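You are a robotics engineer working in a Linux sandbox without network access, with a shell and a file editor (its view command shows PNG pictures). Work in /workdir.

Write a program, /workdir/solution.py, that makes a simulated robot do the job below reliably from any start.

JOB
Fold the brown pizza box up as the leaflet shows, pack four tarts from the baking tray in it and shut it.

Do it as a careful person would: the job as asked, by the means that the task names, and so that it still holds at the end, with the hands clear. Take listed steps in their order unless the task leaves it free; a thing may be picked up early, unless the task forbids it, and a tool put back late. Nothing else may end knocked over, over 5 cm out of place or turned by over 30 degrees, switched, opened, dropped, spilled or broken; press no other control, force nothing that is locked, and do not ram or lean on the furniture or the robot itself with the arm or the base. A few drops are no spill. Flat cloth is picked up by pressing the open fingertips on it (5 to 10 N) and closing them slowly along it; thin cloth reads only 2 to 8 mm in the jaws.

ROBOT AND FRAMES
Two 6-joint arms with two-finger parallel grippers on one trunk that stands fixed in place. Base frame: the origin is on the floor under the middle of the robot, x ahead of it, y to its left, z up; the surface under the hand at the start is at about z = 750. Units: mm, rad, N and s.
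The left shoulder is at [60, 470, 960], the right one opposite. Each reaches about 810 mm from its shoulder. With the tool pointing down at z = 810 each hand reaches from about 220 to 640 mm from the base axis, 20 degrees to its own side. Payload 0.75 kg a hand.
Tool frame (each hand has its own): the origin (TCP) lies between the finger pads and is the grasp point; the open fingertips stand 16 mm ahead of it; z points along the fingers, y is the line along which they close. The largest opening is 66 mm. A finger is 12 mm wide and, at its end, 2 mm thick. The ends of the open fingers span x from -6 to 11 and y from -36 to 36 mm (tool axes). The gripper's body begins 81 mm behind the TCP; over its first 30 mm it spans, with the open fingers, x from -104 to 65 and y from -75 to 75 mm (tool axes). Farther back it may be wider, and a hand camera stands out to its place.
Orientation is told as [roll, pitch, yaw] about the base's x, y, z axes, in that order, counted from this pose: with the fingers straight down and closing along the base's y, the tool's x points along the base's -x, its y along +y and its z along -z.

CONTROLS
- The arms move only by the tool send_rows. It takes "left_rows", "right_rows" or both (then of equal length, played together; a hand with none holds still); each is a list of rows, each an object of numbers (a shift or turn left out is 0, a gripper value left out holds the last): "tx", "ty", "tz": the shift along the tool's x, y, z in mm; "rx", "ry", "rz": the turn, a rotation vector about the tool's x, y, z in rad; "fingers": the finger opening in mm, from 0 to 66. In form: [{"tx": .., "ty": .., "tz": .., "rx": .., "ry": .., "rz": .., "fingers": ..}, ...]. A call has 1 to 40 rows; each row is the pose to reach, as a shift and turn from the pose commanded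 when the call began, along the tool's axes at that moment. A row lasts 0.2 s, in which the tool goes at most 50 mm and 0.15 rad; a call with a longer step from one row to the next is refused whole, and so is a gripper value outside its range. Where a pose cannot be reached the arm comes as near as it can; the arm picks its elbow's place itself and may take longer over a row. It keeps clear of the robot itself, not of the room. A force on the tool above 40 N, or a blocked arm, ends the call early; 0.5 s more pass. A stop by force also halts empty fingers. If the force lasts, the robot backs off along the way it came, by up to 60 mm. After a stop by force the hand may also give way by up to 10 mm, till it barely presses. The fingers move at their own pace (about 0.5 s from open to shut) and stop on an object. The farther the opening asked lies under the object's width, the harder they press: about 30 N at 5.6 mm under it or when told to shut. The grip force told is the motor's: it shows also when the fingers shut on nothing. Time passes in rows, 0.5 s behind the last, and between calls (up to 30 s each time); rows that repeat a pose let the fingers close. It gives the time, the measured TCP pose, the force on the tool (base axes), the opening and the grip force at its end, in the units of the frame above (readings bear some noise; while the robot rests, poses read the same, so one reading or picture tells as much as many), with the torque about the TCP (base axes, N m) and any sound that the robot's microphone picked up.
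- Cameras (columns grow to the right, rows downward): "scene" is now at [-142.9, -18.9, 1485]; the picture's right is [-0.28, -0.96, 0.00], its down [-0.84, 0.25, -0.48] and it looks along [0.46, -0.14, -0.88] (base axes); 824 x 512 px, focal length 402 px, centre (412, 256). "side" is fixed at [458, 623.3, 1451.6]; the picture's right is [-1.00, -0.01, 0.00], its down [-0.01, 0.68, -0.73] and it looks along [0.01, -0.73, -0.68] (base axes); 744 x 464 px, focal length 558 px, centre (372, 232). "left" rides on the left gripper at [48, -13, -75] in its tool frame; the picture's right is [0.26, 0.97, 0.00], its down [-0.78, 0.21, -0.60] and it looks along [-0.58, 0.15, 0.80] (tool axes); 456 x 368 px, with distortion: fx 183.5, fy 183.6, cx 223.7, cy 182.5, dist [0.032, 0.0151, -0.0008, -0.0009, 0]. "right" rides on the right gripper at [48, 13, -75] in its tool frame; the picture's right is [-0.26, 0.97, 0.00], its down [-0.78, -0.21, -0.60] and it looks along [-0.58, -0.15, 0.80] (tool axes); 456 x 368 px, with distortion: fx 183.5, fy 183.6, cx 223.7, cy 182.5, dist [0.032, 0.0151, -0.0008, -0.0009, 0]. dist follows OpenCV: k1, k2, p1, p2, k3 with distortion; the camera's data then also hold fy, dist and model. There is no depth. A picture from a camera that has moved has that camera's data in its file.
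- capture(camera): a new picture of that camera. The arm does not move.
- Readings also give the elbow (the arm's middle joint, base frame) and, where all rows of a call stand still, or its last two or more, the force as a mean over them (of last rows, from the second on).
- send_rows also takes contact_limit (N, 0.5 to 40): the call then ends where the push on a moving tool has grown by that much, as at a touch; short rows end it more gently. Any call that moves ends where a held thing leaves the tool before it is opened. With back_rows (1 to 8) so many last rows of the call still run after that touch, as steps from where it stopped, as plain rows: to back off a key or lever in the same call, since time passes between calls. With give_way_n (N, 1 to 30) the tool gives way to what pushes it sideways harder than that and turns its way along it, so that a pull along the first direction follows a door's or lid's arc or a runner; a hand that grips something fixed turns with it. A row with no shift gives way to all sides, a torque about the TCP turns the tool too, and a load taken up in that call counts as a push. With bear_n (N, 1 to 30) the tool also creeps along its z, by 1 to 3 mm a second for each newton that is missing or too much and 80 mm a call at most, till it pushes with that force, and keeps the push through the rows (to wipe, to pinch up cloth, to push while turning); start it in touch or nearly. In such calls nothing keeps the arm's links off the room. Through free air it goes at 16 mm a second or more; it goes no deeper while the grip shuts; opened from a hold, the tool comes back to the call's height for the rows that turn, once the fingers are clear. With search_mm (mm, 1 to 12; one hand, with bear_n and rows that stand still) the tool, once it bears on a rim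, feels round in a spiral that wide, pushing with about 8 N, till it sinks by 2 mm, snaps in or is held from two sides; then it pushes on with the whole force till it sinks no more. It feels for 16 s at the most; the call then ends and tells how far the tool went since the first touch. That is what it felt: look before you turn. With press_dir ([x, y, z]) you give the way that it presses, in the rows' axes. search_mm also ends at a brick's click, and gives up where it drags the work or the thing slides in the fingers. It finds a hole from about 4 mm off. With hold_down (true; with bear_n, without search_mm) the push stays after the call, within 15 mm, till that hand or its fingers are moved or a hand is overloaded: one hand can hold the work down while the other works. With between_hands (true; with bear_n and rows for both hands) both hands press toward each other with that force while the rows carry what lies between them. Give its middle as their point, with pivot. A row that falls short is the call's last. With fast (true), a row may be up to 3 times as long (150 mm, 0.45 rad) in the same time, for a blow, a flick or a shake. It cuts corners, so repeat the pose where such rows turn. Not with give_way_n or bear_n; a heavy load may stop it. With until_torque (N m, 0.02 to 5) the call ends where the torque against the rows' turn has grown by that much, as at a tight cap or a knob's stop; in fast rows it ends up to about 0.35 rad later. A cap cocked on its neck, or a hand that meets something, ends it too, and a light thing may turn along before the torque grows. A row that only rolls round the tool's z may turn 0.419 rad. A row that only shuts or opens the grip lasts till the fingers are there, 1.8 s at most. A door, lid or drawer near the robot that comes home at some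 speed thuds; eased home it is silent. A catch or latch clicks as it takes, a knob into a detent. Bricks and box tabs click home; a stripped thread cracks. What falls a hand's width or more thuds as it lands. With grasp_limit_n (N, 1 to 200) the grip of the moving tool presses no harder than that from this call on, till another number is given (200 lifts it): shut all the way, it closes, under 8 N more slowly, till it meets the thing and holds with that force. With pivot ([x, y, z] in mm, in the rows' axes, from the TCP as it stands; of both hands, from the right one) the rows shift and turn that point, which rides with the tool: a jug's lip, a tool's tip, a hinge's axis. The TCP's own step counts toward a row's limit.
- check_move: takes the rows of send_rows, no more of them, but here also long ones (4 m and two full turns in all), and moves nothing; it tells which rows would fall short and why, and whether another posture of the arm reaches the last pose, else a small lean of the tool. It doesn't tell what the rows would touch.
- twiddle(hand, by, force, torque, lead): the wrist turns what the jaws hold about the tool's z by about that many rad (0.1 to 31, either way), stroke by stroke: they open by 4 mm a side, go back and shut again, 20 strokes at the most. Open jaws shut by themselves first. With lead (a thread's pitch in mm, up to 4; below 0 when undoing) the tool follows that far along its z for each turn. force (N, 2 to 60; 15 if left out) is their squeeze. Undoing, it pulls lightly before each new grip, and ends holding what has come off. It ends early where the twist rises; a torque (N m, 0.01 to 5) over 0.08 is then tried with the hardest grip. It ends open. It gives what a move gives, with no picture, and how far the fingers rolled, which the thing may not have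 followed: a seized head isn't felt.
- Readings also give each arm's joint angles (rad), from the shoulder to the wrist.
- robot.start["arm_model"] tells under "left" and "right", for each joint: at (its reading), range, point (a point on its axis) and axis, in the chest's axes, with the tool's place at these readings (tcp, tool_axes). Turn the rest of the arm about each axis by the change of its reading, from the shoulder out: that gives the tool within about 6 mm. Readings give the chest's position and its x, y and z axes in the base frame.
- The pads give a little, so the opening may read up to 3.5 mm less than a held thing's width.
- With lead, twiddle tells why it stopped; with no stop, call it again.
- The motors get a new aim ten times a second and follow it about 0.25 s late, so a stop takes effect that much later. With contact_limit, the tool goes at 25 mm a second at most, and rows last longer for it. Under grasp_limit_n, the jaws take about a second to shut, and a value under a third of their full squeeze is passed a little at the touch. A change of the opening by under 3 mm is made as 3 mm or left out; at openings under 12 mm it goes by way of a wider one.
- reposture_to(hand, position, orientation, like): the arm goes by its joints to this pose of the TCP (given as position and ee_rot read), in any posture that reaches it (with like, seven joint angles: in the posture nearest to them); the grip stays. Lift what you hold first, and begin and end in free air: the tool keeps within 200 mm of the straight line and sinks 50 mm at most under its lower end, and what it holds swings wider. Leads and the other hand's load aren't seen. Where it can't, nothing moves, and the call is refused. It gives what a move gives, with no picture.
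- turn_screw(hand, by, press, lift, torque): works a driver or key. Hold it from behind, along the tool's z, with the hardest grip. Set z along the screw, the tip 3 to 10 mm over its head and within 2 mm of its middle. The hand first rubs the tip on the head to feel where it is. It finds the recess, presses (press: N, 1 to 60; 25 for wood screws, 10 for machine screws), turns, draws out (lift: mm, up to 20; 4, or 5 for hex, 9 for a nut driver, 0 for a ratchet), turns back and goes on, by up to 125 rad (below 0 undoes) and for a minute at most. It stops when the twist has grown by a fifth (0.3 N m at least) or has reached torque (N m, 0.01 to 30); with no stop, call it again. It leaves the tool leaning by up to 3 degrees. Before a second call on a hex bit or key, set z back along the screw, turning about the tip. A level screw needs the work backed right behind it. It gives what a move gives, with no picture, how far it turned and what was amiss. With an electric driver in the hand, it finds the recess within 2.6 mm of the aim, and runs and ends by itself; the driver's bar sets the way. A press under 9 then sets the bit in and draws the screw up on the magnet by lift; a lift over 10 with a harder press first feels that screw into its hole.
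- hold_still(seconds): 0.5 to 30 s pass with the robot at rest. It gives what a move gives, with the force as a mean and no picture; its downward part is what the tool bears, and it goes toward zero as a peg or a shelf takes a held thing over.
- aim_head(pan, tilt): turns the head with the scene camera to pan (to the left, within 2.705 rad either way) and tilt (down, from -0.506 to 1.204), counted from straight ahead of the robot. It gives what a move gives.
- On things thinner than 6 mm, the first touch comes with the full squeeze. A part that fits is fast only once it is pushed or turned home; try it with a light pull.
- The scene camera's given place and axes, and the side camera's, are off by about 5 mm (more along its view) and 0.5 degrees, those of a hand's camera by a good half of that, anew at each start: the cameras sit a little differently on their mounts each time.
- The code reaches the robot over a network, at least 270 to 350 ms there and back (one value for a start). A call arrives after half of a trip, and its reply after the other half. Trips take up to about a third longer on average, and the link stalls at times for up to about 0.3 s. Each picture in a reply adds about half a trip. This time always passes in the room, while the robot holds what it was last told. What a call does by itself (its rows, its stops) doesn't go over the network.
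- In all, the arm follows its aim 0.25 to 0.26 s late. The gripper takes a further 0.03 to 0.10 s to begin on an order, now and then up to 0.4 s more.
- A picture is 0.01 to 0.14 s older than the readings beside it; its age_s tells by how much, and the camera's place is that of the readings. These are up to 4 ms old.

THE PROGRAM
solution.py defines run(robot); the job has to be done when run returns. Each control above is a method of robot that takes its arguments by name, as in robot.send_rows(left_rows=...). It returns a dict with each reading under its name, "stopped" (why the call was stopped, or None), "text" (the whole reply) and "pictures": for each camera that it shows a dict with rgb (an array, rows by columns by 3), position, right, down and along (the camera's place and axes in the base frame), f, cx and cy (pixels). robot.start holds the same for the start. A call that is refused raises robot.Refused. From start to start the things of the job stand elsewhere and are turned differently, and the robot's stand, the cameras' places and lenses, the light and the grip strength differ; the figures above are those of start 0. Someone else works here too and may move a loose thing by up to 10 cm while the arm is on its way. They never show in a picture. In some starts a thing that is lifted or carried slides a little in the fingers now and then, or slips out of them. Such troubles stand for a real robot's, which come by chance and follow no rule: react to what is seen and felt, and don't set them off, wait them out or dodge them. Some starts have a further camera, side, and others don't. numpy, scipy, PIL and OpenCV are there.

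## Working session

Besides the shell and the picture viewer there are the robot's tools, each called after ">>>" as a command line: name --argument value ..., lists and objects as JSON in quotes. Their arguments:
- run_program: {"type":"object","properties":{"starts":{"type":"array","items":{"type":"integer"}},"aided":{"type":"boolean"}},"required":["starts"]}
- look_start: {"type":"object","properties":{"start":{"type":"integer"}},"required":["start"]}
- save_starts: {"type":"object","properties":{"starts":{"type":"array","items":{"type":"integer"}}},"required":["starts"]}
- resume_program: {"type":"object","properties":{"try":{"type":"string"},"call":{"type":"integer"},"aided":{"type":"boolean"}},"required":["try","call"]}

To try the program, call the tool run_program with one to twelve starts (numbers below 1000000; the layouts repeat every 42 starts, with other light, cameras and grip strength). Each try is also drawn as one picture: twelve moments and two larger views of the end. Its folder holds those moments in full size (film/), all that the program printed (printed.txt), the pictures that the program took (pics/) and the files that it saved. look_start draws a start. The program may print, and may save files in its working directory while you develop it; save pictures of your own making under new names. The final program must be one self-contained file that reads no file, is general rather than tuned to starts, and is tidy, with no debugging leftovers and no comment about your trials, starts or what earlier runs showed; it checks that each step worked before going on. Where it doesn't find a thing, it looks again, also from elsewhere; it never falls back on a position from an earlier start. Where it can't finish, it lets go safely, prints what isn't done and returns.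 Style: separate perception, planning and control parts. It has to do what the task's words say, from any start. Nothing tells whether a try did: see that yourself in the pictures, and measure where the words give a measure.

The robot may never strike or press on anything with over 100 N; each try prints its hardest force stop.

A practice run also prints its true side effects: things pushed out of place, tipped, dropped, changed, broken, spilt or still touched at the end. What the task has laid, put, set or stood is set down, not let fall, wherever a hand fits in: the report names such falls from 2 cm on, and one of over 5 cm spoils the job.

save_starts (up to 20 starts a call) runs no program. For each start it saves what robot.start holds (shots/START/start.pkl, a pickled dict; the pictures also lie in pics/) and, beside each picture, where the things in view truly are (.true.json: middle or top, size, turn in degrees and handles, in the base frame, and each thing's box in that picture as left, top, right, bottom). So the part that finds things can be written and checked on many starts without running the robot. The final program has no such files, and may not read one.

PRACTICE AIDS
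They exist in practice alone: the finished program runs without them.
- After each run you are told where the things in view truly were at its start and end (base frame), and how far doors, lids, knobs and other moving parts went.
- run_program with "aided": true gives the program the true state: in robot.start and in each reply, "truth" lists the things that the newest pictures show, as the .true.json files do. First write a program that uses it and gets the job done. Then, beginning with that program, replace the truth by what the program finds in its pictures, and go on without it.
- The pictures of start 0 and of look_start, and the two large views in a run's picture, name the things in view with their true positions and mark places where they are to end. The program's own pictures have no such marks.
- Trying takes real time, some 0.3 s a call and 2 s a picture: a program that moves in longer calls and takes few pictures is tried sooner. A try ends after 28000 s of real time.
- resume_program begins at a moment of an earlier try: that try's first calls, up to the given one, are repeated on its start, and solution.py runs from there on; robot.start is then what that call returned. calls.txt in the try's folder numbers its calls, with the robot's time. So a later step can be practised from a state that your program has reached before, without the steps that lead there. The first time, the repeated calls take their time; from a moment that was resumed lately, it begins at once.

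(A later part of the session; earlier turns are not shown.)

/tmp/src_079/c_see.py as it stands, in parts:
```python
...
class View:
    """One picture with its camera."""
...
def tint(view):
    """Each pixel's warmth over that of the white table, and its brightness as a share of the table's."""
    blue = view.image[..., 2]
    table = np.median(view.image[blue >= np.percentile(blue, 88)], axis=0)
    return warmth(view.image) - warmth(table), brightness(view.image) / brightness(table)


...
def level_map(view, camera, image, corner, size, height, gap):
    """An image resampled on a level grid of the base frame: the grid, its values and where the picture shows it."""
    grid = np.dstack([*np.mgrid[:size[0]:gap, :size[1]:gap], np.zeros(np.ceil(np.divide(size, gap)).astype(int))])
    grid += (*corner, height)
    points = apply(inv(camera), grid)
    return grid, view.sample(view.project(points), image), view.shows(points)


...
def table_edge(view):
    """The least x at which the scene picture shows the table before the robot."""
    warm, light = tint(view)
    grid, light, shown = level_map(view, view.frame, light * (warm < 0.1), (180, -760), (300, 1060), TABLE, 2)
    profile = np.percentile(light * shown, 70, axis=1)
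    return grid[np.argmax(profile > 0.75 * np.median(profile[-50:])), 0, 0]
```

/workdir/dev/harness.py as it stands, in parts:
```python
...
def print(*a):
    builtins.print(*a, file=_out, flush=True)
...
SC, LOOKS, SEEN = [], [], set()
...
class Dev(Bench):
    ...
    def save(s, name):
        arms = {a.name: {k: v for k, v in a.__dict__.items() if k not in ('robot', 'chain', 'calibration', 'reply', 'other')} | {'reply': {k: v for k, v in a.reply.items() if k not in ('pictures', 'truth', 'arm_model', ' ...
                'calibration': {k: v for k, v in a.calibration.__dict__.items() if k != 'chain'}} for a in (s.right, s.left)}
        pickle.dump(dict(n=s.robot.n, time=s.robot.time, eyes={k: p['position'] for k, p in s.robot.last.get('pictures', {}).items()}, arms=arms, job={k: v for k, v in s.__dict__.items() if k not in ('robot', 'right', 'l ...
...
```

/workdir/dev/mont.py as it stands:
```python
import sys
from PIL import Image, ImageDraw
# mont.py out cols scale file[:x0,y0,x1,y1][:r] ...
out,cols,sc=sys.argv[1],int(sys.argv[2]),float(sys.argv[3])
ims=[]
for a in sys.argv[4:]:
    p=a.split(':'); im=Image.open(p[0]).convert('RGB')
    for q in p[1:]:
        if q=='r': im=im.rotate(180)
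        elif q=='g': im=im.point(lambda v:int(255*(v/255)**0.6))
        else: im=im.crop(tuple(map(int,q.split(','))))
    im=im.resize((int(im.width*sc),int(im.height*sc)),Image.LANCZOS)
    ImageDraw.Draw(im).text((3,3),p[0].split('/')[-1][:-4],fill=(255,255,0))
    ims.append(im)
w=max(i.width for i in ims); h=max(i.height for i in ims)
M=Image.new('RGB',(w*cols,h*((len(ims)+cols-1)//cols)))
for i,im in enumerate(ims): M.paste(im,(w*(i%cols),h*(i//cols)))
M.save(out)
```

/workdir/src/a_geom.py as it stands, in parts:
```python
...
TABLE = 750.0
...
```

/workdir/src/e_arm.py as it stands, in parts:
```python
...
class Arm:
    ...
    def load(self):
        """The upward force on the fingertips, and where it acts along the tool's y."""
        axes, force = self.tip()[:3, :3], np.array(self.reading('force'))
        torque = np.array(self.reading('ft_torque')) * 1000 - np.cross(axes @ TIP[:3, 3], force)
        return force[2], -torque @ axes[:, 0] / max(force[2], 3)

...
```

```bash
cd /workdir; cat src/c_see.py
```

```text
# ==========================================================================
# Perception
# ==========================================================================

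class View:
    """One picture with its camera."""

    def __init__(self, picture):
        self.frame = pose(square_up([picture[k] for k in ('right', 'down', 'along')]), picture['position'])
        self.focal = np.array([picture['f'], picture.get('fy', picture['f'])])
        self.centre = np.array([picture['cx'], picture['cy']]) - 0.5
        self.distortion = np.array(picture.get('dist', np.zeros(5)), float)
        self.image = cv2.GaussianBlur(np.asarray(picture['rgb'], np.float32), (0, 0), 0.6)
        self.size = np.array(self.image.shape[1::-1])
        self.blinds = []

    def project(self, points):
        depth = np.maximum(points[..., 2], 1e-3)
        x, y = points[..., 0] / depth, points[..., 1] / depth
        k1, k2, p1, p2, k3 = self.distortion
        r2 = np.minimum(x * x + y * y, 9)
        k = 1 + r2 * (k1 + r2 * (k2 + r2 * k3))
        bent = [x * k + 2 * p1 * x * y + p2 * (r2 + 2 * x * x), y * k + p1 * (r2 + 2 * y * y) + 2 * p2 * x * y]
        return np.clip(np.stack(bent, -1) * self.focal + self.centre, -9999, 9999)

    def mask_fingers(self, mount, width):
        """Notes, for each finger, the planes through the camera that bound what it hides."""
        back = inv(mount)
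        self.blinds = []
        for sign in (1, -1):
            within = apply(back, (2, sign * (width / 2 + 5), 0))
            planes = [np.cross(apply(back, start), back[:3, :3] @ way)
                      for start, way, _, _ in finger_lines(sign, width)]
            self.blinds.append(unit(np.array([plane * np.sign(plane @ within) for plane in planes])))

    def shows(self, points, margin=3):
        pixels = self.project(points)
        shown = (points[..., 2] > 20) & ((pixels > margin) & (pixels < self.size - 1 - margin)).all(-1)
        for planes in self.blinds:
            shown &= (unit(points) @ planes.T).min(-1) < -margin / self.focal[0]
        return shown

    def sample(self, pixels, image=None):
        pixels = pixels.astype(np.float32)
        return cv2.remap(self.image if image is None else image, pixels[..., 0], pixels[..., 1], cv2.INTER_LINEAR)

    def normals(self, points, along, outward):
        """Pixels of edge points, the edges' outward normals there, and their pixels per mm."""
        pixels = self.project(points)
        run = self.project(points + along) - pixels
        normal = unit(run[:, ::-1] * (1, -1))
        normal *= np.sign(np.sum(normal * (self.project(points + outward) - pixels), 1))[:, None]
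        return pixels, normal, np.linalg.norm(run, axis=1)


def warmth(colour):
    return (colour[..., 0] - colour[..., 2]) / (colour[..., 0] + colour[..., 2] + 30)


def brightness(colour):
    return colour.sum(-1)


def card_to_ground(inner, outer):
    """How clearly brown card gives way to a paler, colder ground."""
    likely = ((brightness(outer) > 0.62 * brightness(inner)) & (brightness(inner) > 40)
              & (inner[..., 2] > 0.3 * inner[..., 0]))
    return likely * (warmth(inner) - warmth(outer)) / 0.07


def dark_to_light(inner, outer):
    return (brightness(outer) - brightness(inner)) / (brightness(outer) + brightness(inner) + 30) / 0.25


def find_edges(view, pixels, normals, reach, contrast):
    """Offsets along the normals of the clearest steps in colour, and whether each is clear enough."""
    steps = np.arange(-reach - 3, reach + 3.01, 0.5)
    profile = view.sample(pixels[:, None] + normals[:, None] * steps[None, :, None])
    smooth = cv2.blur(profile, (3, 1))
    inner, outer, steps = smooth[:, 1:-11], smooth[:, 11:-1], steps[6:-6]
    score = contrast(inner, outer) * (1 - 0.4 * (steps / reach) ** 2)
    rows, best = np.arange(len(pixels)), score.argmax(1)
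    inner, outer = inner[rows, best], outer[rows, best]
    window = profile[rows[:, None], best[:, None] + np.arange(1, 12)]
    mix = np.einsum('nkc,nc->nk', window - outer[:, None], inner - outer)
    mix /= np.sum((inner - outer) ** 2, 1)[:, None] + 1e-6
    return steps[best] - 2.75 + 0.5 * np.clip(mix, 0, 1).sum(1), score[rows, best] > 1


def robust_step(jacobian, offsets, found, scale, prior, at):
    """A step that moves edges onto their offsets, the pictures' information, and what is left over."""
    step = np.zeros(len(at))
    for _ in range(6):
        weights = found / (1 + ((offsets - jacobian @ step) / scale) ** 2) ** 2 / (3 * scale ** 2)
        information = jacobian.T @ (jacobian * weights[:, None])
        step = np.linalg.solve(information + prior, jacobian.T @ (weights * offsets) - prior @ at)
    return step, information, offsets - jacobian @ step


def finger_lines(sign, width):
    """The outline of a fingertip in the tool frame: each line's start, way, outward side and clear stretch."""
    return (((8.8, sign * (width / 2 + 1), 16), (0.163, sign * 0.567, -1), (1, 0, 0), range(2, 23, 2)),
            ((-1.3, sign * width / 2, 16), (1, 0, 0), (0, -sign, 0), range(2, 9)),
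            ((-1.3, sign * width / 2, 16), (-0.35, sign * 0.095, -1), (-1, 0, 0), range(2, 23, 2)))


def find_mount(view, stated):
    """Where a hand camera sits on its tool, from the open fingertips in its picture; None if unclear."""
    rows = [(np.add(start, np.multiply(way, s)), way, outward)
            for sign in (1, -1) for start, way, outward, stretch in finger_lines(sign, OPEN) for s in stretch]
    points, along, outward = np.array(rows, float).transpose(1, 0, 2)
    back, offset = inv(stated), np.zeros(3)
    for reach in (14, 8, 4, 3):
        pixels, normals, _ = view.normals(apply(back, points - offset), along @ stated[:3, :3],
                                          outward @ stated[:3, :3])
        offsets, found = find_edges(view, pixels, normals, reach, dark_to_light)
        jacobian = slopes(lambda x: np.sum(view.project(apply(back, points - x)) * normals, 1), offset)
        step, _, left = robust_step(jacobian, offsets, found, max(0.6, reach / 3), np.eye(3) / 25, offset)
        offset += step
    good = (found & (np.abs(left) < 0.8)).reshape(2, -1).mean(1)
    return shift(*offset) @ stated if good.min() > 0.7 else None


def tint(view):
    """Each pixel's warmth over that of the white table, and its brightness as a share of the table's."""
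    blue = view.image[..., 2]
    table = np.median(view.image[blue >= np.percentile(blue, 88)], axis=0)
    return warmth(view.image) - warmth(table), brightness(view.image) / brightness(table)


def card_map(view):
    """1 where the picture shows card, -1 where it shows the table, 0 where it shows something else."""
    warm, light = tint(view)
    card = np.clip((warm - 0.1) / 0.04, -1, 1)
    return (card * np.where(card > 0, (warm < 0.33) & (light > 0.15), light > 0.5)).astype(np.float32)


def box_probes(eye, folds):
    """Points on the card (sign 1) and on the table round it (sign -1), as seen from an eye in the box frame."""
    frames = panel_frames(folds)
    grid = np.mgrid[-170:171:17, -385:230:17].reshape(2, -1).T.astype(float)
    ring = np.array([(cos(a), sin(a), 0) for a in range(0, 360, 45)])
    on_card = np.vstack([apply(frames[name], np.insert(grid[inside(panel.outline, grid)], 2, CARD, 1))
                         for name, panel in PANELS.items()])
    ground = np.insert(grid, 2, 0, 1)

    def covered(points, radius):
        return np.array([np.isfinite(ray_hits(frames, eye, points + radius * r).min(0)) for r in ring])

    on_card = on_card[covered(on_card, 4).all(0) & ~covered(on_card, 40).all(0)]
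    ground = ground[~covered(ground, 4).any(0) & covered(ground, 32).any(0)]
    return np.vstack([on_card, ground]), np.r_[np.ones(len(on_card)), -np.ones(len(ground))]


def search_box(view, camera, guess, folds, reach, reach_turn):
    """The box's frame on the table that best explains where the picture shows card, and how well (up to 1)."""
    card, back = card_map(view), inv(camera)
    best = None
    for gap, gap_turn in ((14, 7), (4, 2)):
        points, signs = box_probes(apply(inv(guess), camera[:3, 3]), folds)
        line = np.arange(-(reach // gap), reach // gap + 1) * gap
        moves = np.array([(x, y, 0) for x in line for y in line], float)
        best = (-np.inf,)
        for angle in np.arange(-(reach_turn // gap_turn), reach_turn // gap_turn + 1) * gap_turn:
            turned = guess @ turn(z=angle)
            seen = apply(back @ turned, points) + (moves @ back[:3, :3].T)[:, None]
            shown = view.shows(seen)
            votes = (view.sample(view.project(seen), card) * shown) @ signs
            scores = votes / (shown.sum(1) + 40) - np.linalg.norm(moves, axis=1) * 2e-4 - abs(angle) * 4e-4
            if scores.max() > best[0]:
                best = scores.max(), shift(*moves[scores.argmax()]) @ turned
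        guess, reach, reach_turn = best[1], 16, 8
    return guess, best[0]


Outline = namedtuple('Outline', 'panels points pixels normals')


def box_outline(view, seen_at, folds):
    """The card's edges that should stand out against the table; seen_at is the box in the camera's frame."""
    frames = panel_frames(folds)
    panels = EDGES[:, 0].astype(int)
    maps = np.array(list(frames.values()))[panels]
    flat = np.c_[EDGES[:, 1:3], np.full(len(panels), CARD / 2)]
    points = np.einsum('nij,nj->ni', maps[:, :3, :3], flat) + maps[:, :3, 3]
    along, face = np.einsum('nij,nj->ni', maps[:, :3, :2], EDGES[:, 3:5]), maps[:, :3, 2]
    eye = inv(seen_at)[:3, 3]
    distance = np.linalg.norm(points - eye, axis=1)
    outward = unit(np.cross(along, points - eye))
    outward *= np.sign(np.sum(outward * np.cross(along, face), 1))[:, None]
    hits = ray_hits(frames, eye, points)
    hits[panels, np.arange(len(panels))] = np.inf
    good = hits.min(0) > 1 - 2.5 / distance
    skin = np.sign(np.sum(outward * face, 1)) * CARD / 2
    flat[:, 2] += skin
    points += face * skin[:, None]
    pixel = distance / view.focal[0]
    for gap in (1.5, 3.5):
        good &= np.isinf(ray_hits(frames, eye, points + outward * (gap * pixel)[:, None]).min(0))
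    points = apply(seen_at, points)
    pixels, normals, scale = view.normals(points, along @ seen_at[:3, :3].T, outward @ seen_at[:3, :3].T)
    good &= view.shows(points, 4) & (scale * pixel > 0.25)
    return Outline(panels[good], flat[good], pixels[good], normals[good])


Fit = namedtuple('Fit', 'seen_at shape information matched missed surprise')


def clarity(fit):
    """Near 1 where the picture shows all the edges that it should, below 0 where a fifth of them are missing."""
    return (fit.matched - 4 * fit.missed) / (fit.matched + fit.missed + 20) if fit else -np.inf


class Shape:
    """The angles of the creases that have been bent, and their covariance."""

    def __init__(self, folds=(), doubt=np.zeros((0, 0))):
        self.folds, self.doubt = dict(folds), doubt

    def guessing(self, guess, spread):
        folds = {**self.folds, **guess}
        doubt = np.pad(self.doubt, (0, len(folds) - len(self.folds))) + 0.5 * np.eye(len(folds))
        for number, name in enumerate(folds):
            if name in guess:
                doubt[number] = doubt[:, number] = 0
                doubt[number, number] = spread ** 2
        return Shape(folds, doubt)


def fit_box(view, seen_at, pivot, doubt, shape, reaches=(22, 14, 9, 5, 3, 3)):
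    """Adjusts the box's place in the camera's frame (as a twist about the pivot, with covariance
    doubt) and its shape, till the outline lies on the picture's edges."""
    prior = np.linalg.inv(block_diag(doubt, shape.doubt))
    change = np.zeros(len(prior))

    def state(x):
        bent = {name: angle + by for (name, angle), by in zip(shape.folds.items(), x[6:])}
        return pivot @ twist(x) @ inv(pivot) @ seen_at, bent

    def across(x):
        place, bent = state(x)
        maps = (place @ np.array(list(panel_frames(bent).values())))[outline.panels]
        points = np.einsum('nij,nj->ni', maps[:, :3, :3], outline.points) + maps[:, :3, 3]
        return np.sum(view.project(points) * outline.normals, 1)

    for reach in reaches:
        outline = box_outline(view, *state(change))
        if len(outline.panels) < 12:
            return None
        offsets, found = find_edges(view, outline.pixels, outline.normals, reach, card_to_ground)
        step, information, left = robust_step(slopes(across, change), offsets, found,
                                              max(0.8, reach / 4), prior, change)
        change = change + step
    matched = found & (np.abs(left) < 1.5)
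    lit = brightness(view.sample(outline.pixels[:, None] + outline.normals[:, None] * [[[-3], [3]]]))
    hidden = lit[:, 1] < 0.65 * np.median(lit[:, 0])
    total = np.linalg.inv(information + prior)
    place, bent = state(change)
    return Fit(place, Shape(bent, total[6:, 6:]), np.linalg.inv(total[:6, :6]) - prior[:6, :6],
               int(matched.sum()), int((~matched & ~hidden).sum()), change[:6] @ prior[:6, :6] @ change[:6])


class Calibration:
    """A Kalman filter over an arm's joint offsets (6), its tool offset (6) and the box's place (x, y, z, yaw)."""
    STRAY = np.diag(np.square([0.8, 0.8, 0.8, 0.25, 0.25, 0.25]))

    def __init__(self, chain, mount):
        self.chain, self.mount = chain, mount
        self.state = np.r_[np.zeros(14), TABLE, 0]
        self.doubt = np.diag(np.square([0.5, 1, 1.5, 2.5, 2.5, 3, 10, 10, 6, 2, 2, 2, 0, 0, 1.5, 0]))
        home = chain.frame(chain.zero)
        self.correct(lambda x: (self.tool(chain.zero, x) - home)[:3, 3], np.eye(3) * 5.0 ** 2)

    def tool(self, joints, state=None):
        state = self.state if state is None else state
        return self.chain.frame(joints + np.radians(state[:6])) @ twist(state[6:12])

    def joints(self, tool, near):
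        """The joint readings at which the tool truly is at this frame, and what they miss it by."""
        offsets = np.radians(self.state[:6])
        joints, miss = self.chain.solve(tool @ inv(twist(self.state[6:12])), near + offsets)
        return joints - offsets, miss

    def box(self, state=None):
        state = self.state if state is None else state
        return shift(*state[12:15]) @ turn(z=state[15])

    def expect_box(self, frame, spread, spread_turn):
        loose = [12, 13, 15]
        self.state[loose] = frame[0, 3], frame[1, 3], heading(frame)
        self.doubt[loose] = self.doubt[:, loose] = 0
        self.doubt[loose, loose] = np.square([spread, spread, spread_turn])

    def box_from_tool(self, joints, state=None):
        return inv(self.tool(joints, state)) @ self.box(state)

    def predict(self, joints):
        """The box in the camera's frame, and the covariance of that as a twist about the tool."""
        now = self.box_from_tool(joints)
        jacobian = slopes(lambda x: untwist(self.box_from_tool(joints, x) @ inv(now)), self.state)
        return inv(self.mount) @ now, jacobian @ self.doubt @ jacobian.T + self.STRAY

    def update(self, joints, fit):
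        seen = self.mount @ fit.seen_at
        noise = np.linalg.inv(fit.information + 1e-5 * np.eye(6)) + self.STRAY
        self.correct(lambda x: untwist(self.box_from_tool(joints, x) @ inv(seen)), noise)

    def correct(self, error, noise):
        state = self.state
        for _ in range(3):
            jacobian = slopes(error, state)
            gain = self.doubt @ jacobian.T @ np.linalg.inv(jacobian @ self.doubt @ jacobian.T + noise)
            state = self.state - gain @ (error(state) + jacobian @ (self.state - state))
        self.state = state
        self.doubt = self.doubt - gain @ jacobian @ self.doubt
        self.doubt = (self.doubt + self.doubt.T) / 2


TART_RADIUS, TART_HEIGHT, TART_TOP = 25.5, 20.0, TABLE + 24


def yellowness(colour):
    lesser = np.minimum(colour[..., 0], colour[..., 1])
    return (lesser - colour[..., 2]) / (lesser + colour[..., 2] + 20)


def level_map(view, camera, image, corner, size, height, gap):
    """An image resampled on a level grid of the base frame: the grid, its values and where the picture shows it."""
    grid = np.dstack([*np.mgrid[:size[0]:gap, :size[1]:gap], np.zeros(np.ceil(np.divide(size, gap)).astype(int))])
    grid += (*corner, height)
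    points = apply(inv(camera), grid)
    return grid, view.sample(view.project(points), image), view.shows(points)


def find_tarts(view, camera):
    """The middles of the tarts' tops, clearest first: discs that are yellower than what is round them."""
    grid, yellow, shown = level_map(view, camera, yellowness(view.image), (210, -480), (490, 860), TART_TOP, 2)
    radius = np.hypot(*np.mgrid[-17:18, -17:18]) * 2

    def mean(kernel):
        kernel = (kernel / kernel.sum()).astype(np.float32)
        share = cv2.filter2D(shown.astype(np.float32), -1, kernel, borderType=cv2.BORDER_CONSTANT)
        return cv2.filter2D(yellow * shown, -1, kernel, borderType=cv2.BORDER_CONSTANT) / (share + 0.01), share

    (disc, share), (ring, _) = mean(radius < TART_RADIUS - 2), mean((radius > TART_RADIUS + 1) & (radius < 34))
    score, tarts = (disc - ring) * (share > 0.7), []
    while score.max() > 0.145:
        best = np.unravel_index(score.argmax(), score.shape)
        tarts.append(grid[best])
        SC.append(round(float(score[best]), 2))  #D
        score[np.linalg.norm(grid - grid[best], axis=-1) < 1.6 * TART_RADIUS] = 0
    return tarts


def pastry_to_ground(inner, outer):
    return (warmth(inner) - warmth(outer)) / 0.12


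def fit_tart(view, camera, middle):
    """The middle of a tart's top, from its rim in a near picture; None if the rim is unclear."""
    outward = np.array([(cos(a), sin(a), 0) for a in range(0, 360, 6)])
    back, offset = inv(camera), np.zeros(3)
    along = np.cross((0, 0, 1), outward) @ camera[:3, :3]

    def rim(x):
        return apply(back, middle + (x[0], x[1], 0) + outward * (TART_RADIUS + x[2]))

    for reach in (8, 5, 3):
        pixels, normals, _ = view.normals(rim(offset), along, outward @ camera[:3, :3])
        offsets, found = find_edges(view, pixels, normals, reach, pastry_to_ground)
        found &= view.shows(rim(offset), 5)
        jacobian = slopes(lambda x: np.sum(view.project(rim(x)) * normals, 1), offset)
        step, _, left = robust_step(jacobian, offsets, found, max(1.5, reach / 3), np.diag([0.02, 0.02, 0.5]), offset)
        offset += step
    return middle + (offset[0], offset[1], 0) if (found & (np.abs(left) < 2.5)).mean() > 0.4 else None


def table_edge(view):
    """The least x at which the scene picture shows the table before the robot."""
    warm, light = tint(view)
    grid, light, shown = level_map(view, view.frame, light * (warm < 0.1), (180, -760), (300, 1060), TABLE, 2)
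    profile = np.percentile(light * shown, 70, axis=1)
    return grid[np.argmax(profile > 0.75 * np.median(profile[-50:])), 0, 0]
```

```bash
cd /workdir; ls runs/082_start151/pics | head -8; python3 dev/mont.py /tmp/m.png 2 1 runs/082_start151/pics/$(ls runs/082_start151/pics | grep scene.png | head -1) runs/082_start25/pics/$(ls runs/082_start25/pics | grep scene.png | head -1) runs/082_start60/pics/530_right.png runs/082_start60/pics/545_right.png; head -8 runs/082_start151/out.txt | cut -c1-150
```

```text
000_left.json
000_left.png
000_right.json
000_right.png
000_scene.json
000_scene.png
000_side.json
000_side.png
== stage 0 finding the box call 0 t0
6 scan 0.88 [518 -268 -2] T[513 -271 -2]
8 lookR 149/19 s0 [517 -272 -4] z0 T[513 -271 -2] 
10 lookR 199/10 s3 [516 -271 -3] z1 T[513 -271 -2] 
12 lookR 163/1 s2 [516 -271 -3] z1 T[513 -271 -2] 
14 lookR 103/10 s1 [514 -271 -2] z1 T[513 -271 -2] 
== stage 1 folding the sides call 14 t29
16 lookR 95/3 s0 [514 -268 -2] z0 T[513 -271 -2] 
```

View /tmp/m.png

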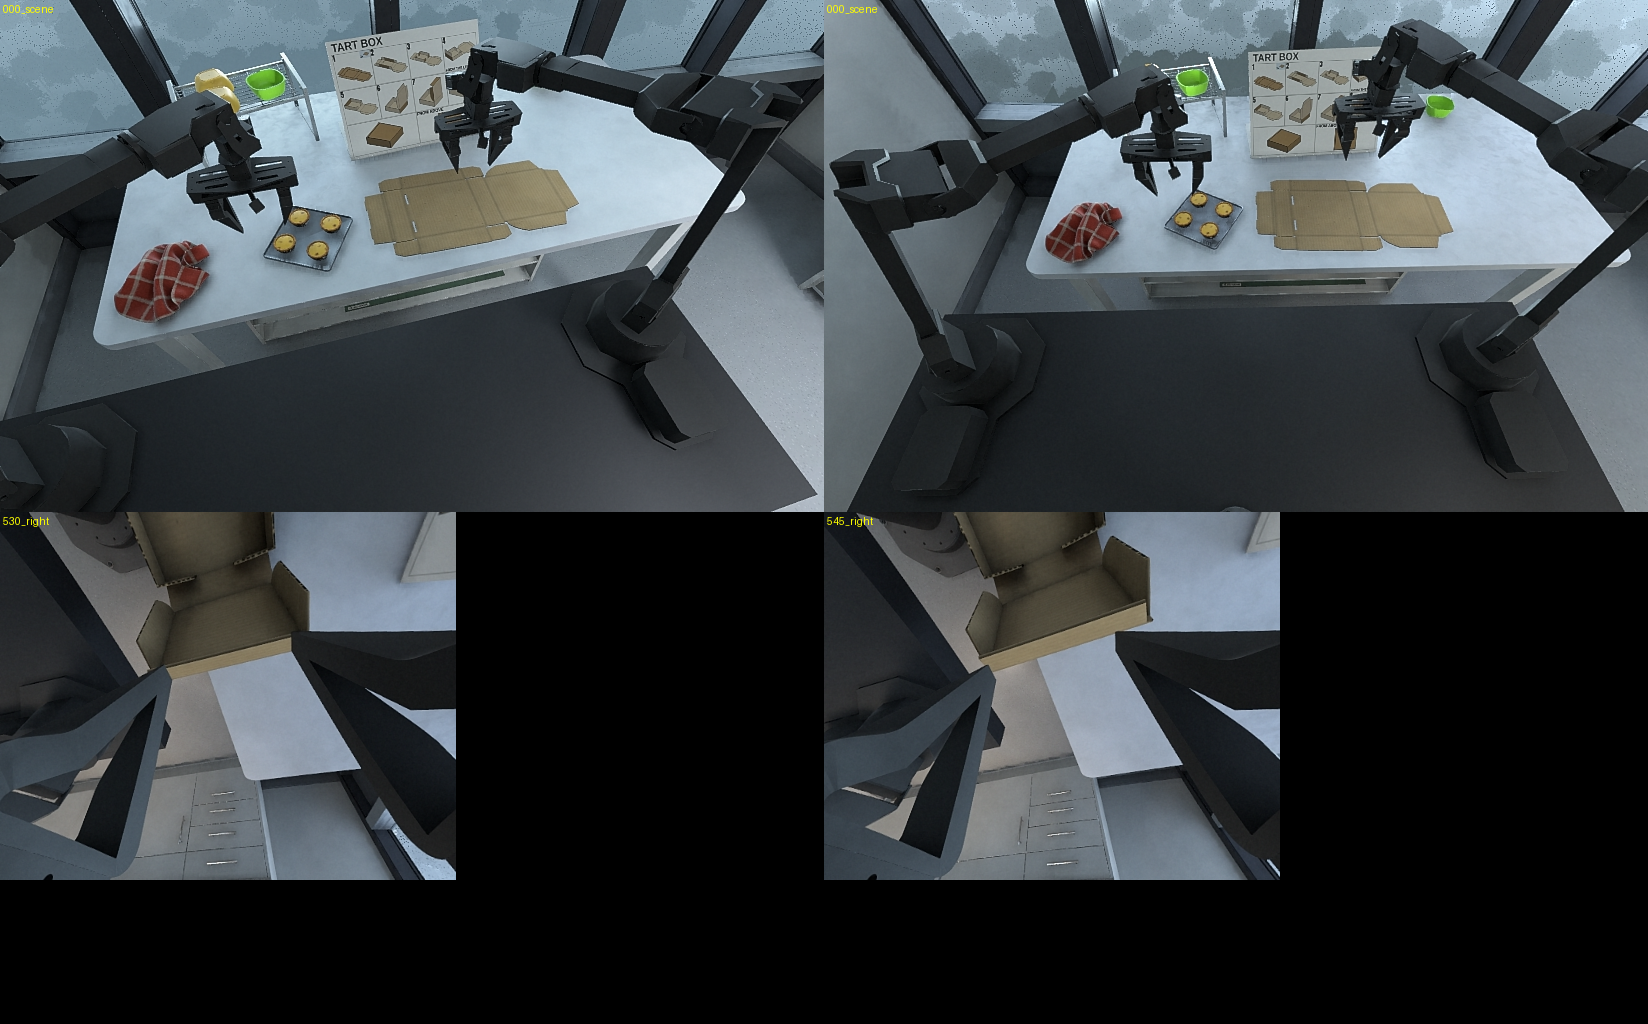

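```bash
cd /workdir; cat dev/harness.py; ls dev; python3 - <<'EOF'
import pickle
L=pickle.load(open('runs/082_start60/log.pkl','rb')); print(L.keys()); l=L['looks'][-1]; print({k:(type(v).__name__) for k,v in l.items()})
EOF
```

```text
import pickle, base64, time, builtins, traceback
_out = open('out.txt', 'w') if not globals().get('DRY') else None
def print(*a):
    builtins.print(*a, file=_out, flush=True)
NAMES = {'right side': 'near side', 'left side': 'far side', 'right front ear': 'near front ear', 'left front ear': 'far front ear',
         'right back ear': 'near back ear', 'left back ear': 'far back ear', 'front wall': 'front', 'wall top': 'top', 'inner wall': 'inner',
         'back wall': 'back', 'lid': 'lid', 'lid flap': 'flap', 'right lid wing': 'near wing', 'left lid wing': 'far wing'}
def f1(v): return '[' + ' '.join('%.1f' % x for x in np.ravel(v)) + ']'
def f0(v): return '[' + ' '.join('%.0f' % x for x in np.ravel(v)) + ']'
def short(n): return ''.join(w[0] for w in n.split()) if ' ' in n else n
SC, LOOKS, SEEN = [], [], set()
class Spy:
    def __init__(s, robot, n):
        s.robot, s.n, s.start, s.truth, s.Refused, s.last = robot, n, robot.start, robot.start.get('truth', []), robot.Refused, robot.start; s.time = robot.start.get('time', 0)
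    def __getattr__(s, name):
        f = getattr(s.robot, name)
        def call(**k):
            r = f(**k); s.n += 1
            if r.get('truth') and r.get('pictures'): s.truth = r['truth']
            s.last = r; s.time = r.get('time', s.time)
            for line in r['text'].split('\n'):
                if ('heard' in line or 'short' in line) and name != 'capture': print('   TEXT', s.n, line[:200])
            return r
        return call
    def true_folds(s):
        return {NAMES.get(t['name'][16:], t['name']): t['now'] for t in s.truth if 'now' in t}
    def true_box(s):
        b = [t for t in s.truth if t['name'] == 'brown pizza box']
        return shift(b[0]['centre'][0], b[0]['centre'][1], 750) @ turn(z=b[0]['yaw'] - 180) if b else None
    def true_tarts(s): return [np.array(t['centre']) for t in s.truth if t['name'] == 'tart']
def xyh(b): return f0([*b[:2, 3], heading(b)]) if b is not None else ''
class Dev(Bench):
    def look(s, arm, spread=8.0):
        before = dict(box=s.box, shape=dict(s.shape.__dict__), cal=pickle.dumps(arm.calibration.__dict__ | {'chain': None}), guesses=s.guesses, spread=spread, joints=arm.joints(), arm=arm.name, width=arm.reading('width'))
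        folds = dict(s.folds)
        try:
            fit = Bench.look(s, arm, spread)
        finally:
            LOOKS.append(dict(before, n=s.robot.n, pic=s.robot.last['pictures'].get(arm.name), truth=s.robot.true_folds(), tbox=s.robot.true_box(), after=(s.box, dict(s.folds)), mount=arm.calibration.mount))
        tf = s.robot.true_folds()
        names = [n for n in PANELS if abs(s.folds.get(n, 0) - tf.get(n, s.folds.get(n, 0))) > 7 or abs(s.folds.get(n, 0) - folds.get(n, 0)) > 3]
        print(s.robot.n, 'look%s %d/%d s%.0f' % (arm.name[0].upper(), fit.matched, fit.missed, fit.surprise), xyh(s.box), 'z%.0f' % (s.box[2, 3] - 750), 'T' + xyh(s.robot.true_box()),
              ' '.join('%s=%.0f(%s)' % (short(n), s.folds.get(n, 0), '%.0f' % tf[n] if n in tf else '?') for n in names))
        return fit
    def peek(s, tag='', cam='right'):
        if not PEEK: return
        s.robot.capture(camera=cam)
        print(s.robot.n, 'peek', xyh(s.robot.true_box()), ' '.join('%s=%.0f' % (short(n), v) for n, v in sorted(s.robot.true_folds().items()) if abs(v - s.folds.get(n, 0)) > 7 or short(n) in tag.split()))
    def tell(s, tag, box=None, arm=None):
        if box is not None: return print(s.robot.n, tag, xyh(box), 'T' + xyh(s.robot.true_box()))
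        arm = arm or s.right; frame = s.box if arm.box is None else arm.box
        T = inv(frame) @ arm.tip(); A = inv(frame) @ arm.tip(arm.aim)
        print(s.robot.n, tag, 'tip', f0(T[:3, 3]), 'err', f0((T - A)[:3, 3]), 'F', f0(frame[:3, :3].T @ arm.reading('force')), 'w%.0f g%.0f' % (arm.reading('width'), arm.reading('grasp_force')))
    def tips(s, p, tag):
        R = s.right; C = R.box @ p.crease; T = inv(C) @ R.tip(); w = R.reading('width')
        a, b = apply(T, [(0, -p.sign * w / 2, 0), (0, p.sign * w / 2, 0)])
        print(s.robot.n, tag, 'in', f0(a[1:]), '/%.0f' % p.inset, 'out', f0(b[1:]), 'w%.0f g%.0f' % (w, R.reading('grasp_force')), 'F', f0(C[:3, :3].T @ R.reading('force')))
    def tell_tart(s, arm, near, tart):
        T = s.robot.true_tarts()
        print(s.robot.n, 'tart', arm.name, f0(near[:2]), None if tart is None else f1(tart[:2]), 'T' + f0(min(T, key=lambda t: np.linalg.norm(t - near))) if T else '', SC[-6:]); SC.clear()
    def tell_packed(s):
        b = s.robot.true_box()
        print(s.robot.n, 'packed', *[f0(t[:2]) for t in s.packed], SC[-6:], 'T', *[f0(apply(inv(b), t)) for t in s.robot.true_tarts() if b is not None]); SC.clear()
    def tell_trouble(s, e):
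        print(s.robot.n, 'TROUBLE', str(e)[:150], ' < '.join('%s:%d' % (f.name, f.lineno) for f in traceback.extract_tb(e.__traceback__)[::-1] if f.name not in ('carry_out', 'repeat', '<lambda>', 'send', 'follow', 'work')))
        s.peek('', 'scene'); s.troubles = getattr(s, 'troubles', 0) + 1
        if s.troubles >= MAX_TROUBLES: raise KeyboardInterrupt
    def save(s, name):
        arms = {a.name: {k: v for k, v in a.__dict__.items() if k not in ('robot', 'chain', 'calibration', 'reply', 'other')} | {'reply': {k: v for k, v in a.reply.items() if k not in ('pictures', 'truth', 'arm_model', 'text')}, 'chain': a.chain.__dict__,
                'calibration': {k: v for k, v in a.calibration.__dict__.items() if k != 'chain'}} for a in (s.right, s.left)}
        pickle.dump(dict(n=s.robot.n, time=s.robot.time, eyes={k: p['position'] for k, p in s.robot.last.get('pictures', {}).items()}, arms=arms, job={k: v for k, v in s.__dict__.items() if k not in ('robot', 'right', 'left', 'shape', 'troubles')}, shape=s.shape.__dict__), open(f'state_{name}.pkl', 'wb'))
PEEK, MAX_TROUBLES, LAST = True, 4, 99
def exp(bench):
    for number in range(getattr(bench, 'stage', 0), min(len(STAGES), LAST + 1)):
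        bench.stage = number; bench.save(number); name, stage = STAGES[number]
        print('== stage', number, name, 'call', bench.robot.n, 't%.0f' % bench.robot.time)
        if carry_out(bench, stage):
            builtins.print('FAILED', name); print('FAILED', name); return
    bench.stage = number + 1; bench.save(number + 1); print('== DONE call', bench.robot.n, 't%.0f' % bench.robot.time); bench.peek('back lid flap', 'scene')
def run(robot):
    if STATES:
        sts = [pickle.loads(base64.b64decode(b)) for b in STATES]
        st = min(sts, key=lambda st: match_state(st, robot.start))
        spy = Spy(robot, st['n']); job = Dev.__new__(Dev); job.__dict__.update(st['job']); job.robot = spy; job.shape = Shape(**st['shape'])
        for name, d in st['arms'].items():
            a = Arm.__new__(Arm); a.__dict__.update(d); a.robot = spy
            a.chain = Chain.__new__(Chain); a.chain.__dict__.update(d['chain'])
            a.calibration = Calibration.__new__(Calibration); a.calibration.__dict__.update(d['calibration'], chain=a.chain)
            setattr(job, name, a)
        job.right.other, job.left.other = job.left, job.right
    else:
        job = Dev(Spy(robot, 0))
    t = time.time()
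    try:
        exp(job)
    except KeyboardInterrupt:
        print('GAVE UP')
    except Failure as e:
        print('FAILURE', e, ' < '.join('%s:%d' % (f.name, f.lineno) for f in traceback.extract_tb(e.__traceback__)[::-1]))
    except Exception as e:
        print(traceback.format_exc()); builtins.print('CRASH', e)
    finally:
        job.save('end'); pickle.dump(dict(looks=LOOKS), open('log.pkl', 'wb')); print('real %.0f s' % (time.time() - t))
def match_state(st, start):
    if 'time' in start: return abs(st['time'] - start['time'])
    return min(np.linalg.norm(np.subtract(p['position'], st['eyes'].get(k, (9999, 0, 0)))) for k, p in start['pictures'].items())
armmodel.py
build.py
dry.py
dry_old.py
e1.py
e2.py
e3.py
e4.py
e5.py
e6.py
e7.py
e8.py
e9.py
ears.py
ed.py
harness.py
harness_old.py
kin.py
lib.py
log.sh
mk.sh
model0.py
mont.py
mv.py
o.sh
off.py
pk.py
st.py
strokes.py
summ.py
sweeps.py
t.py
t1.py
t10.py
t11.py
t12.py
t13.py
t14.py
t15.py
t16.py
t17.py
t2.py
t20.py
t21.py
t22.py
t3.py
t4.py
t5.py
t6.py
t7.py
t8.py
t9.py
tr.sh
util.py
vis.py
x1.py
x2.py
x2_lid_ok.py
x3.py
x4.py
x5.py
x6.py
y1.py
y2.py
y2b.py
dict_keys(['looks'])
{'box': 'ndarray', 'shape': 'dict', 'cal': 'bytes', 'guesses': 'list', 'spread': 'int', 'joints': 'ndarray', 'arm': 'str', 'width': 'float', 'n': 'int', 'pic': 'dict', 'truth': 'dict', 'tbox': 'ndarray', 'after': 'tuple', 'mount': 'ndarray'}
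```

```bash
cd /workdir; cat dev/lib.py | head -30; nproc; cat > /tmp/edge.py <<'EOF'
import sys, glob, json, numpy as np
from PIL import Image
src=''.join(open(p).read() for p in sorted(glob.glob('/workdir/src/*.py')))
exec(src); SC=[]
def load(png):
    d=json.load(open(png[:-4]+'.json')); d=d.get('camera',d) if 'position' not in d else d; d['rgb']=np.array(Image.open(png).convert('RGB')); return d
items=[]
for d in sorted(glob.glob('/workdir/runs/0[6-8]*_start*')):
    ps=[p for p in sorted(glob.glob(d+'/pics/*_scene.png')) if not p.endswith('000_scene.png')]
    if ps and int(ps[0].split('/')[-1][:3])<16: items.append((int(d.split('start')[1]),ps[0]))
seen={}
for s,p in items: seen[s]=p
if __name__=='__main__':
    for s in sorted(seen,key=lambda s:(s%42,s)):
        print(s%42,s,table_edge(View(load(seen[s]))),end=' | ')
EOF
python3 /tmp/edge.py
```

```text
import math, time, pickle
import numpy as np
import cv2
from scipy.spatial.transform import Rotation as Rot

R0 = np.diag([-1.0, 1.0, -1.0])
def rot(axis, deg):
    a = np.asarray(axis, float)
    return Rot.from_rotvec(a / np.linalg.norm(a) * math.radians(deg)).as_matrix()
def rz(d): return rot([0, 0, 1], d)
def ry(d): return rot([0, 1, 0], d)
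def rx(d): return rot([1, 0, 0], d)
def pose(R, p):
    T = np.eye(4); T[:3, :3] = R; T[:3, 3] = p
    return T
def inv(T):
    return pose(T[:3, :3].T, -T[:3, :3].T @ T[:3, 3])
def rpy2R(r): return Rot.from_euler('xyz', r).as_matrix() @ R0
def R2rpy(R): return Rot.from_matrix(R @ R0).as_euler('xyz')
def rv(R): return Rot.from_matrix(R).as_rotvec()
def lerp(A, B, t):
    return pose(A[:3, :3] @ Rot.from_rotvec(rv(A[:3, :3].T @ B[:3, :3]) * t).as_matrix(), A[:3, 3] + t * (B[:3, 3] - A[:3, 3]))
def f1(v): return '[' + ' '.join('%.1f' % x for x in np.ravel(v)) + ']'

class Rig:
    def __init__(s, robot, cmd=None):
        s.r = robot; s.last = robot.start; s.n = 0
        s.cmd = {h: s.meas(h) for h in ('left', 'right')}
        if cmd: s.cmd.update({h: np.array(T) for h, T in cmd.items()})
    def meas(s, h):
2
0 0 276.0 | 0 42 282.0 | 1 1 216.0 | 2 2 228.0 | 2 44 216.0 | 3 3 286.0 | 3 45 276.0 | 4 4 278.0 | 5 5 270.0 | 5 47 270.0 | 5 89 268.0 | 5 131 280.0 | 5 173 274.0 | 6 6 230.0 | 6 48 234.0 | 7 7 274.0 | 7 49 274.0 | 8 8 216.0 | 9 9 208.0 | 9 51 222.0 | 10 10 276.0 | 10 52 290.0 | 11 11 272.0 | 11 53 278.0 | 12 12 232.0 | 12 54 220.0 | 13 13 222.0 | 13 55 224.0 | 14 14 220.0 | 15 15 220.0 | 15 57 226.0 | 16 16 206.0 | 17 17 274.0 | 18 18 330.0 | 18 60 312.0 | 19 19 228.0 | 19 61 230.0 | 20 20 226.0 | 21 21 212.0 | 21 63 212.0 | 22 22 210.0 | 22 64 216.0 | 23 23 268.0 | 23 65 272.0 | 23 107 248.0 | 23 149 280.0 | 24 24 272.0 | 25 25 340.0 | 25 67 262.0 | 25 109 320.0 | 25 151 260.0 | 26 26 218.0 | 26 68 222.0 | 27 27 220.0 | 27 69 236.0 | 28 28 218.0 | 29 29 224.0 | 30 30 290.0 | 30 72 322.0 | 31 31 222.0 | 
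```

```bash
cd /workdir; cat > /tmp/edge2.py <<'EOF'
exec(open('/tmp/edge.py').read().split("if __name__")[0])
tiles=[]
for s in (25,67,109,151,18,60,30,72,107,149,52,10,69,27,16,22):
    v=View(load(seen[s]))
    grid,im,shown=level_map(v,v.frame,v.image,(180,-760),(300,1060),TABLE,2)
    im=np.clip(im*shown[...,None],0,255).astype(np.uint8)[::-1,::-1].copy()
    for x in (230,280,330): cv2.line(im,(0,150-(x-180)//2),(12,150-(x-180)//2),(255,0,0),1)
    cv2.putText(im,str(s),(20,15),0,0.5,(255,255,0),1)
    tiles.append(im)
Image.fromarray(np.vstack([np.hstack(tiles[i:i+2]) for i in range(0,16,2)])).save('/tmp/m.png')
EOF
python3 /tmp/edge2.py
```

```text
(no output)
```

View /tmp/m.png

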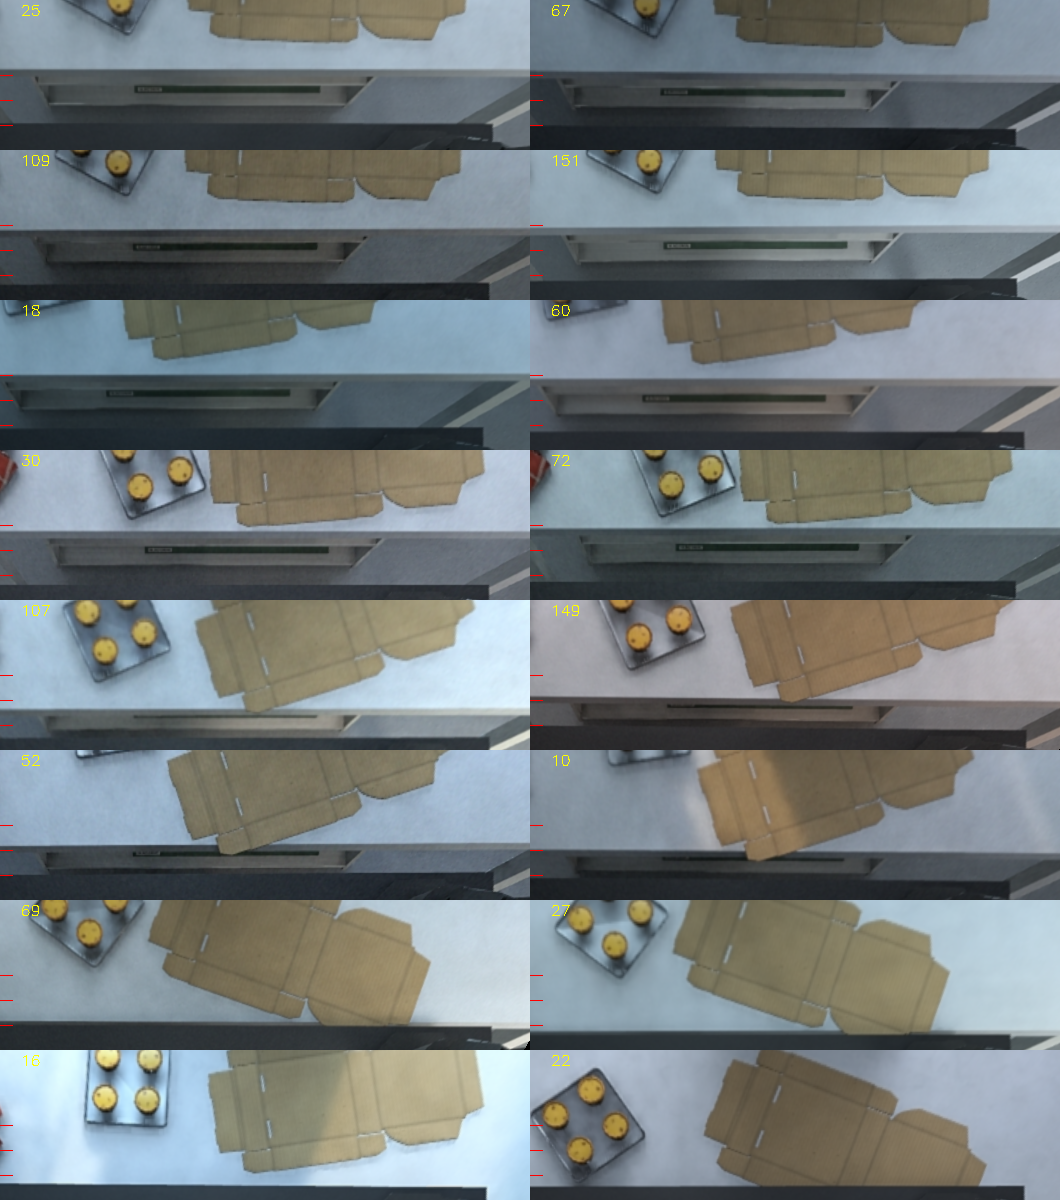

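```bash
cd /workdir; cat > /tmp/edge3.py <<'EOF'
exec(open('/tmp/edge.py').read().split("if __name__")[0])
def steps(view):
    _, light = tint(view)
    grid, light, shown = level_map(view, view.frame, light, (180, -700), (260, 1000), TABLE, 2)
    rise = (light[6:] - light[:-6]) / (light[6:] + 0.05) * shown[6:] * shown[:-6]
    return grid[3:-3, 0, 0], np.median(rise, axis=1)
for s in sorted(seen,key=lambda s:(s%42,s)):
    v=View(load(seen[s])); x,p=steps(v)
    far=np.nonzero(p>0.04)[0].max(); k=max(far-8,0)+p[max(far-8,0):far+1].argmax()
    print(s%42,s,'%d>%d %.2f n%.3f'%(table_edge(v),x[k],p[k],p[k+8:].max()),end=' | ')
EOF
python3 /tmp/edge3.py
```

```text
0 0 276>274 0.40 n0.007 | 0 42 282>278 0.44 n0.007 | 1 1 216>210 0.62 n0.023 | 2 2 228>224 0.60 n0.049 | 2 44 216>212 0.62 n0.011 | 3 3 286>286 0.55 n0.003 | 3 45 276>278 0.52 n0.003 | 4 4 278>276 0.40 n0.003 | 5 5 270>266 0.34 n0.004 | 5 47 270>270 0.41 n0.006 | 5 89 268>264 0.48 n0.006 | 5 131 280>276 0.36 n0.015 | 5 173 274>268 0.38 n0.007 | 6 6 230>224 0.66 n0.018 | 6 48 234>234 0.62 n0.006 | 7 7 274>268 0.34 n0.006 | 7 49 274>270 0.42 n0.005 | 8 8 216>212 0.64 n0.008 | 9 9 208>206 0.70 n0.014 | 9 51 222>222 0.68 n0.005 | 10 10 276>276 0.49 n0.004 | 10 52 290>290 0.45 n0.005 | 11 11 272>274 0.44 n0.005 | 11 53 278>274 0.47 n0.002 | 12 12 232>230 0.65 n0.012 | 12 54 220>216 0.62 n0.022 | 13 13 222>220 0.69 n0.012 | 13 55 224>222 0.57 n0.005 | 14 14 220>216 0.69 n0.011 | 15 15 220>216 0.62 n0.019 | 15 57 226>228 0.68 n0.009 | 16 16 206>208 0.68 n0.007 | 17 17 274>276 0.43 n0.009 | 18 18 330>330 0.45 n0.002 | 18 60 312>322 0.37 n0.002 | 19 19 228>224 0.34 n0.046 | 19 61 230>230 0.26 n0.034 | 20 20 226>222 0.63 n0.022 | 21 21 212>206 0.60 n0.028 | 21 63 212>212 0.66 n0.016 | 22 22 210>206 0.55 n0.014 | 22 64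 216>214 0.63 n0.014 | 23 23 268>270 0.28 n0.014 | 23 65 272>272 0.50 n0.006 | 23 107 248>262 0.29 n0.000 | 23 149 280>282 0.47 n0.001 | 24 24 272>270 0.52 n0.005 | 25 25 340>340 0.41 n0.003 | 25 67 262>332 0.30 n-0.002 | 25 109 320>322 0.51 n0.017 | 25 151 260>324 0.27 n0.001 | 26 26 218>218 0.67 n0.013 | 26 68 222>220 0.66 n0.025 | 27 27 220>214 0.61 n0.031 | 27 69 236>234 0.47 n0.044 | 28 28 218>216 0.58 n0.035 | 29 29 224>220 0.67 n0.017 | 30 30 290>318 0.40 n-0.001 | 30 72 322>322 0.47 n0.005 | 31 31 222>216 0.67 n0.021 | 
```

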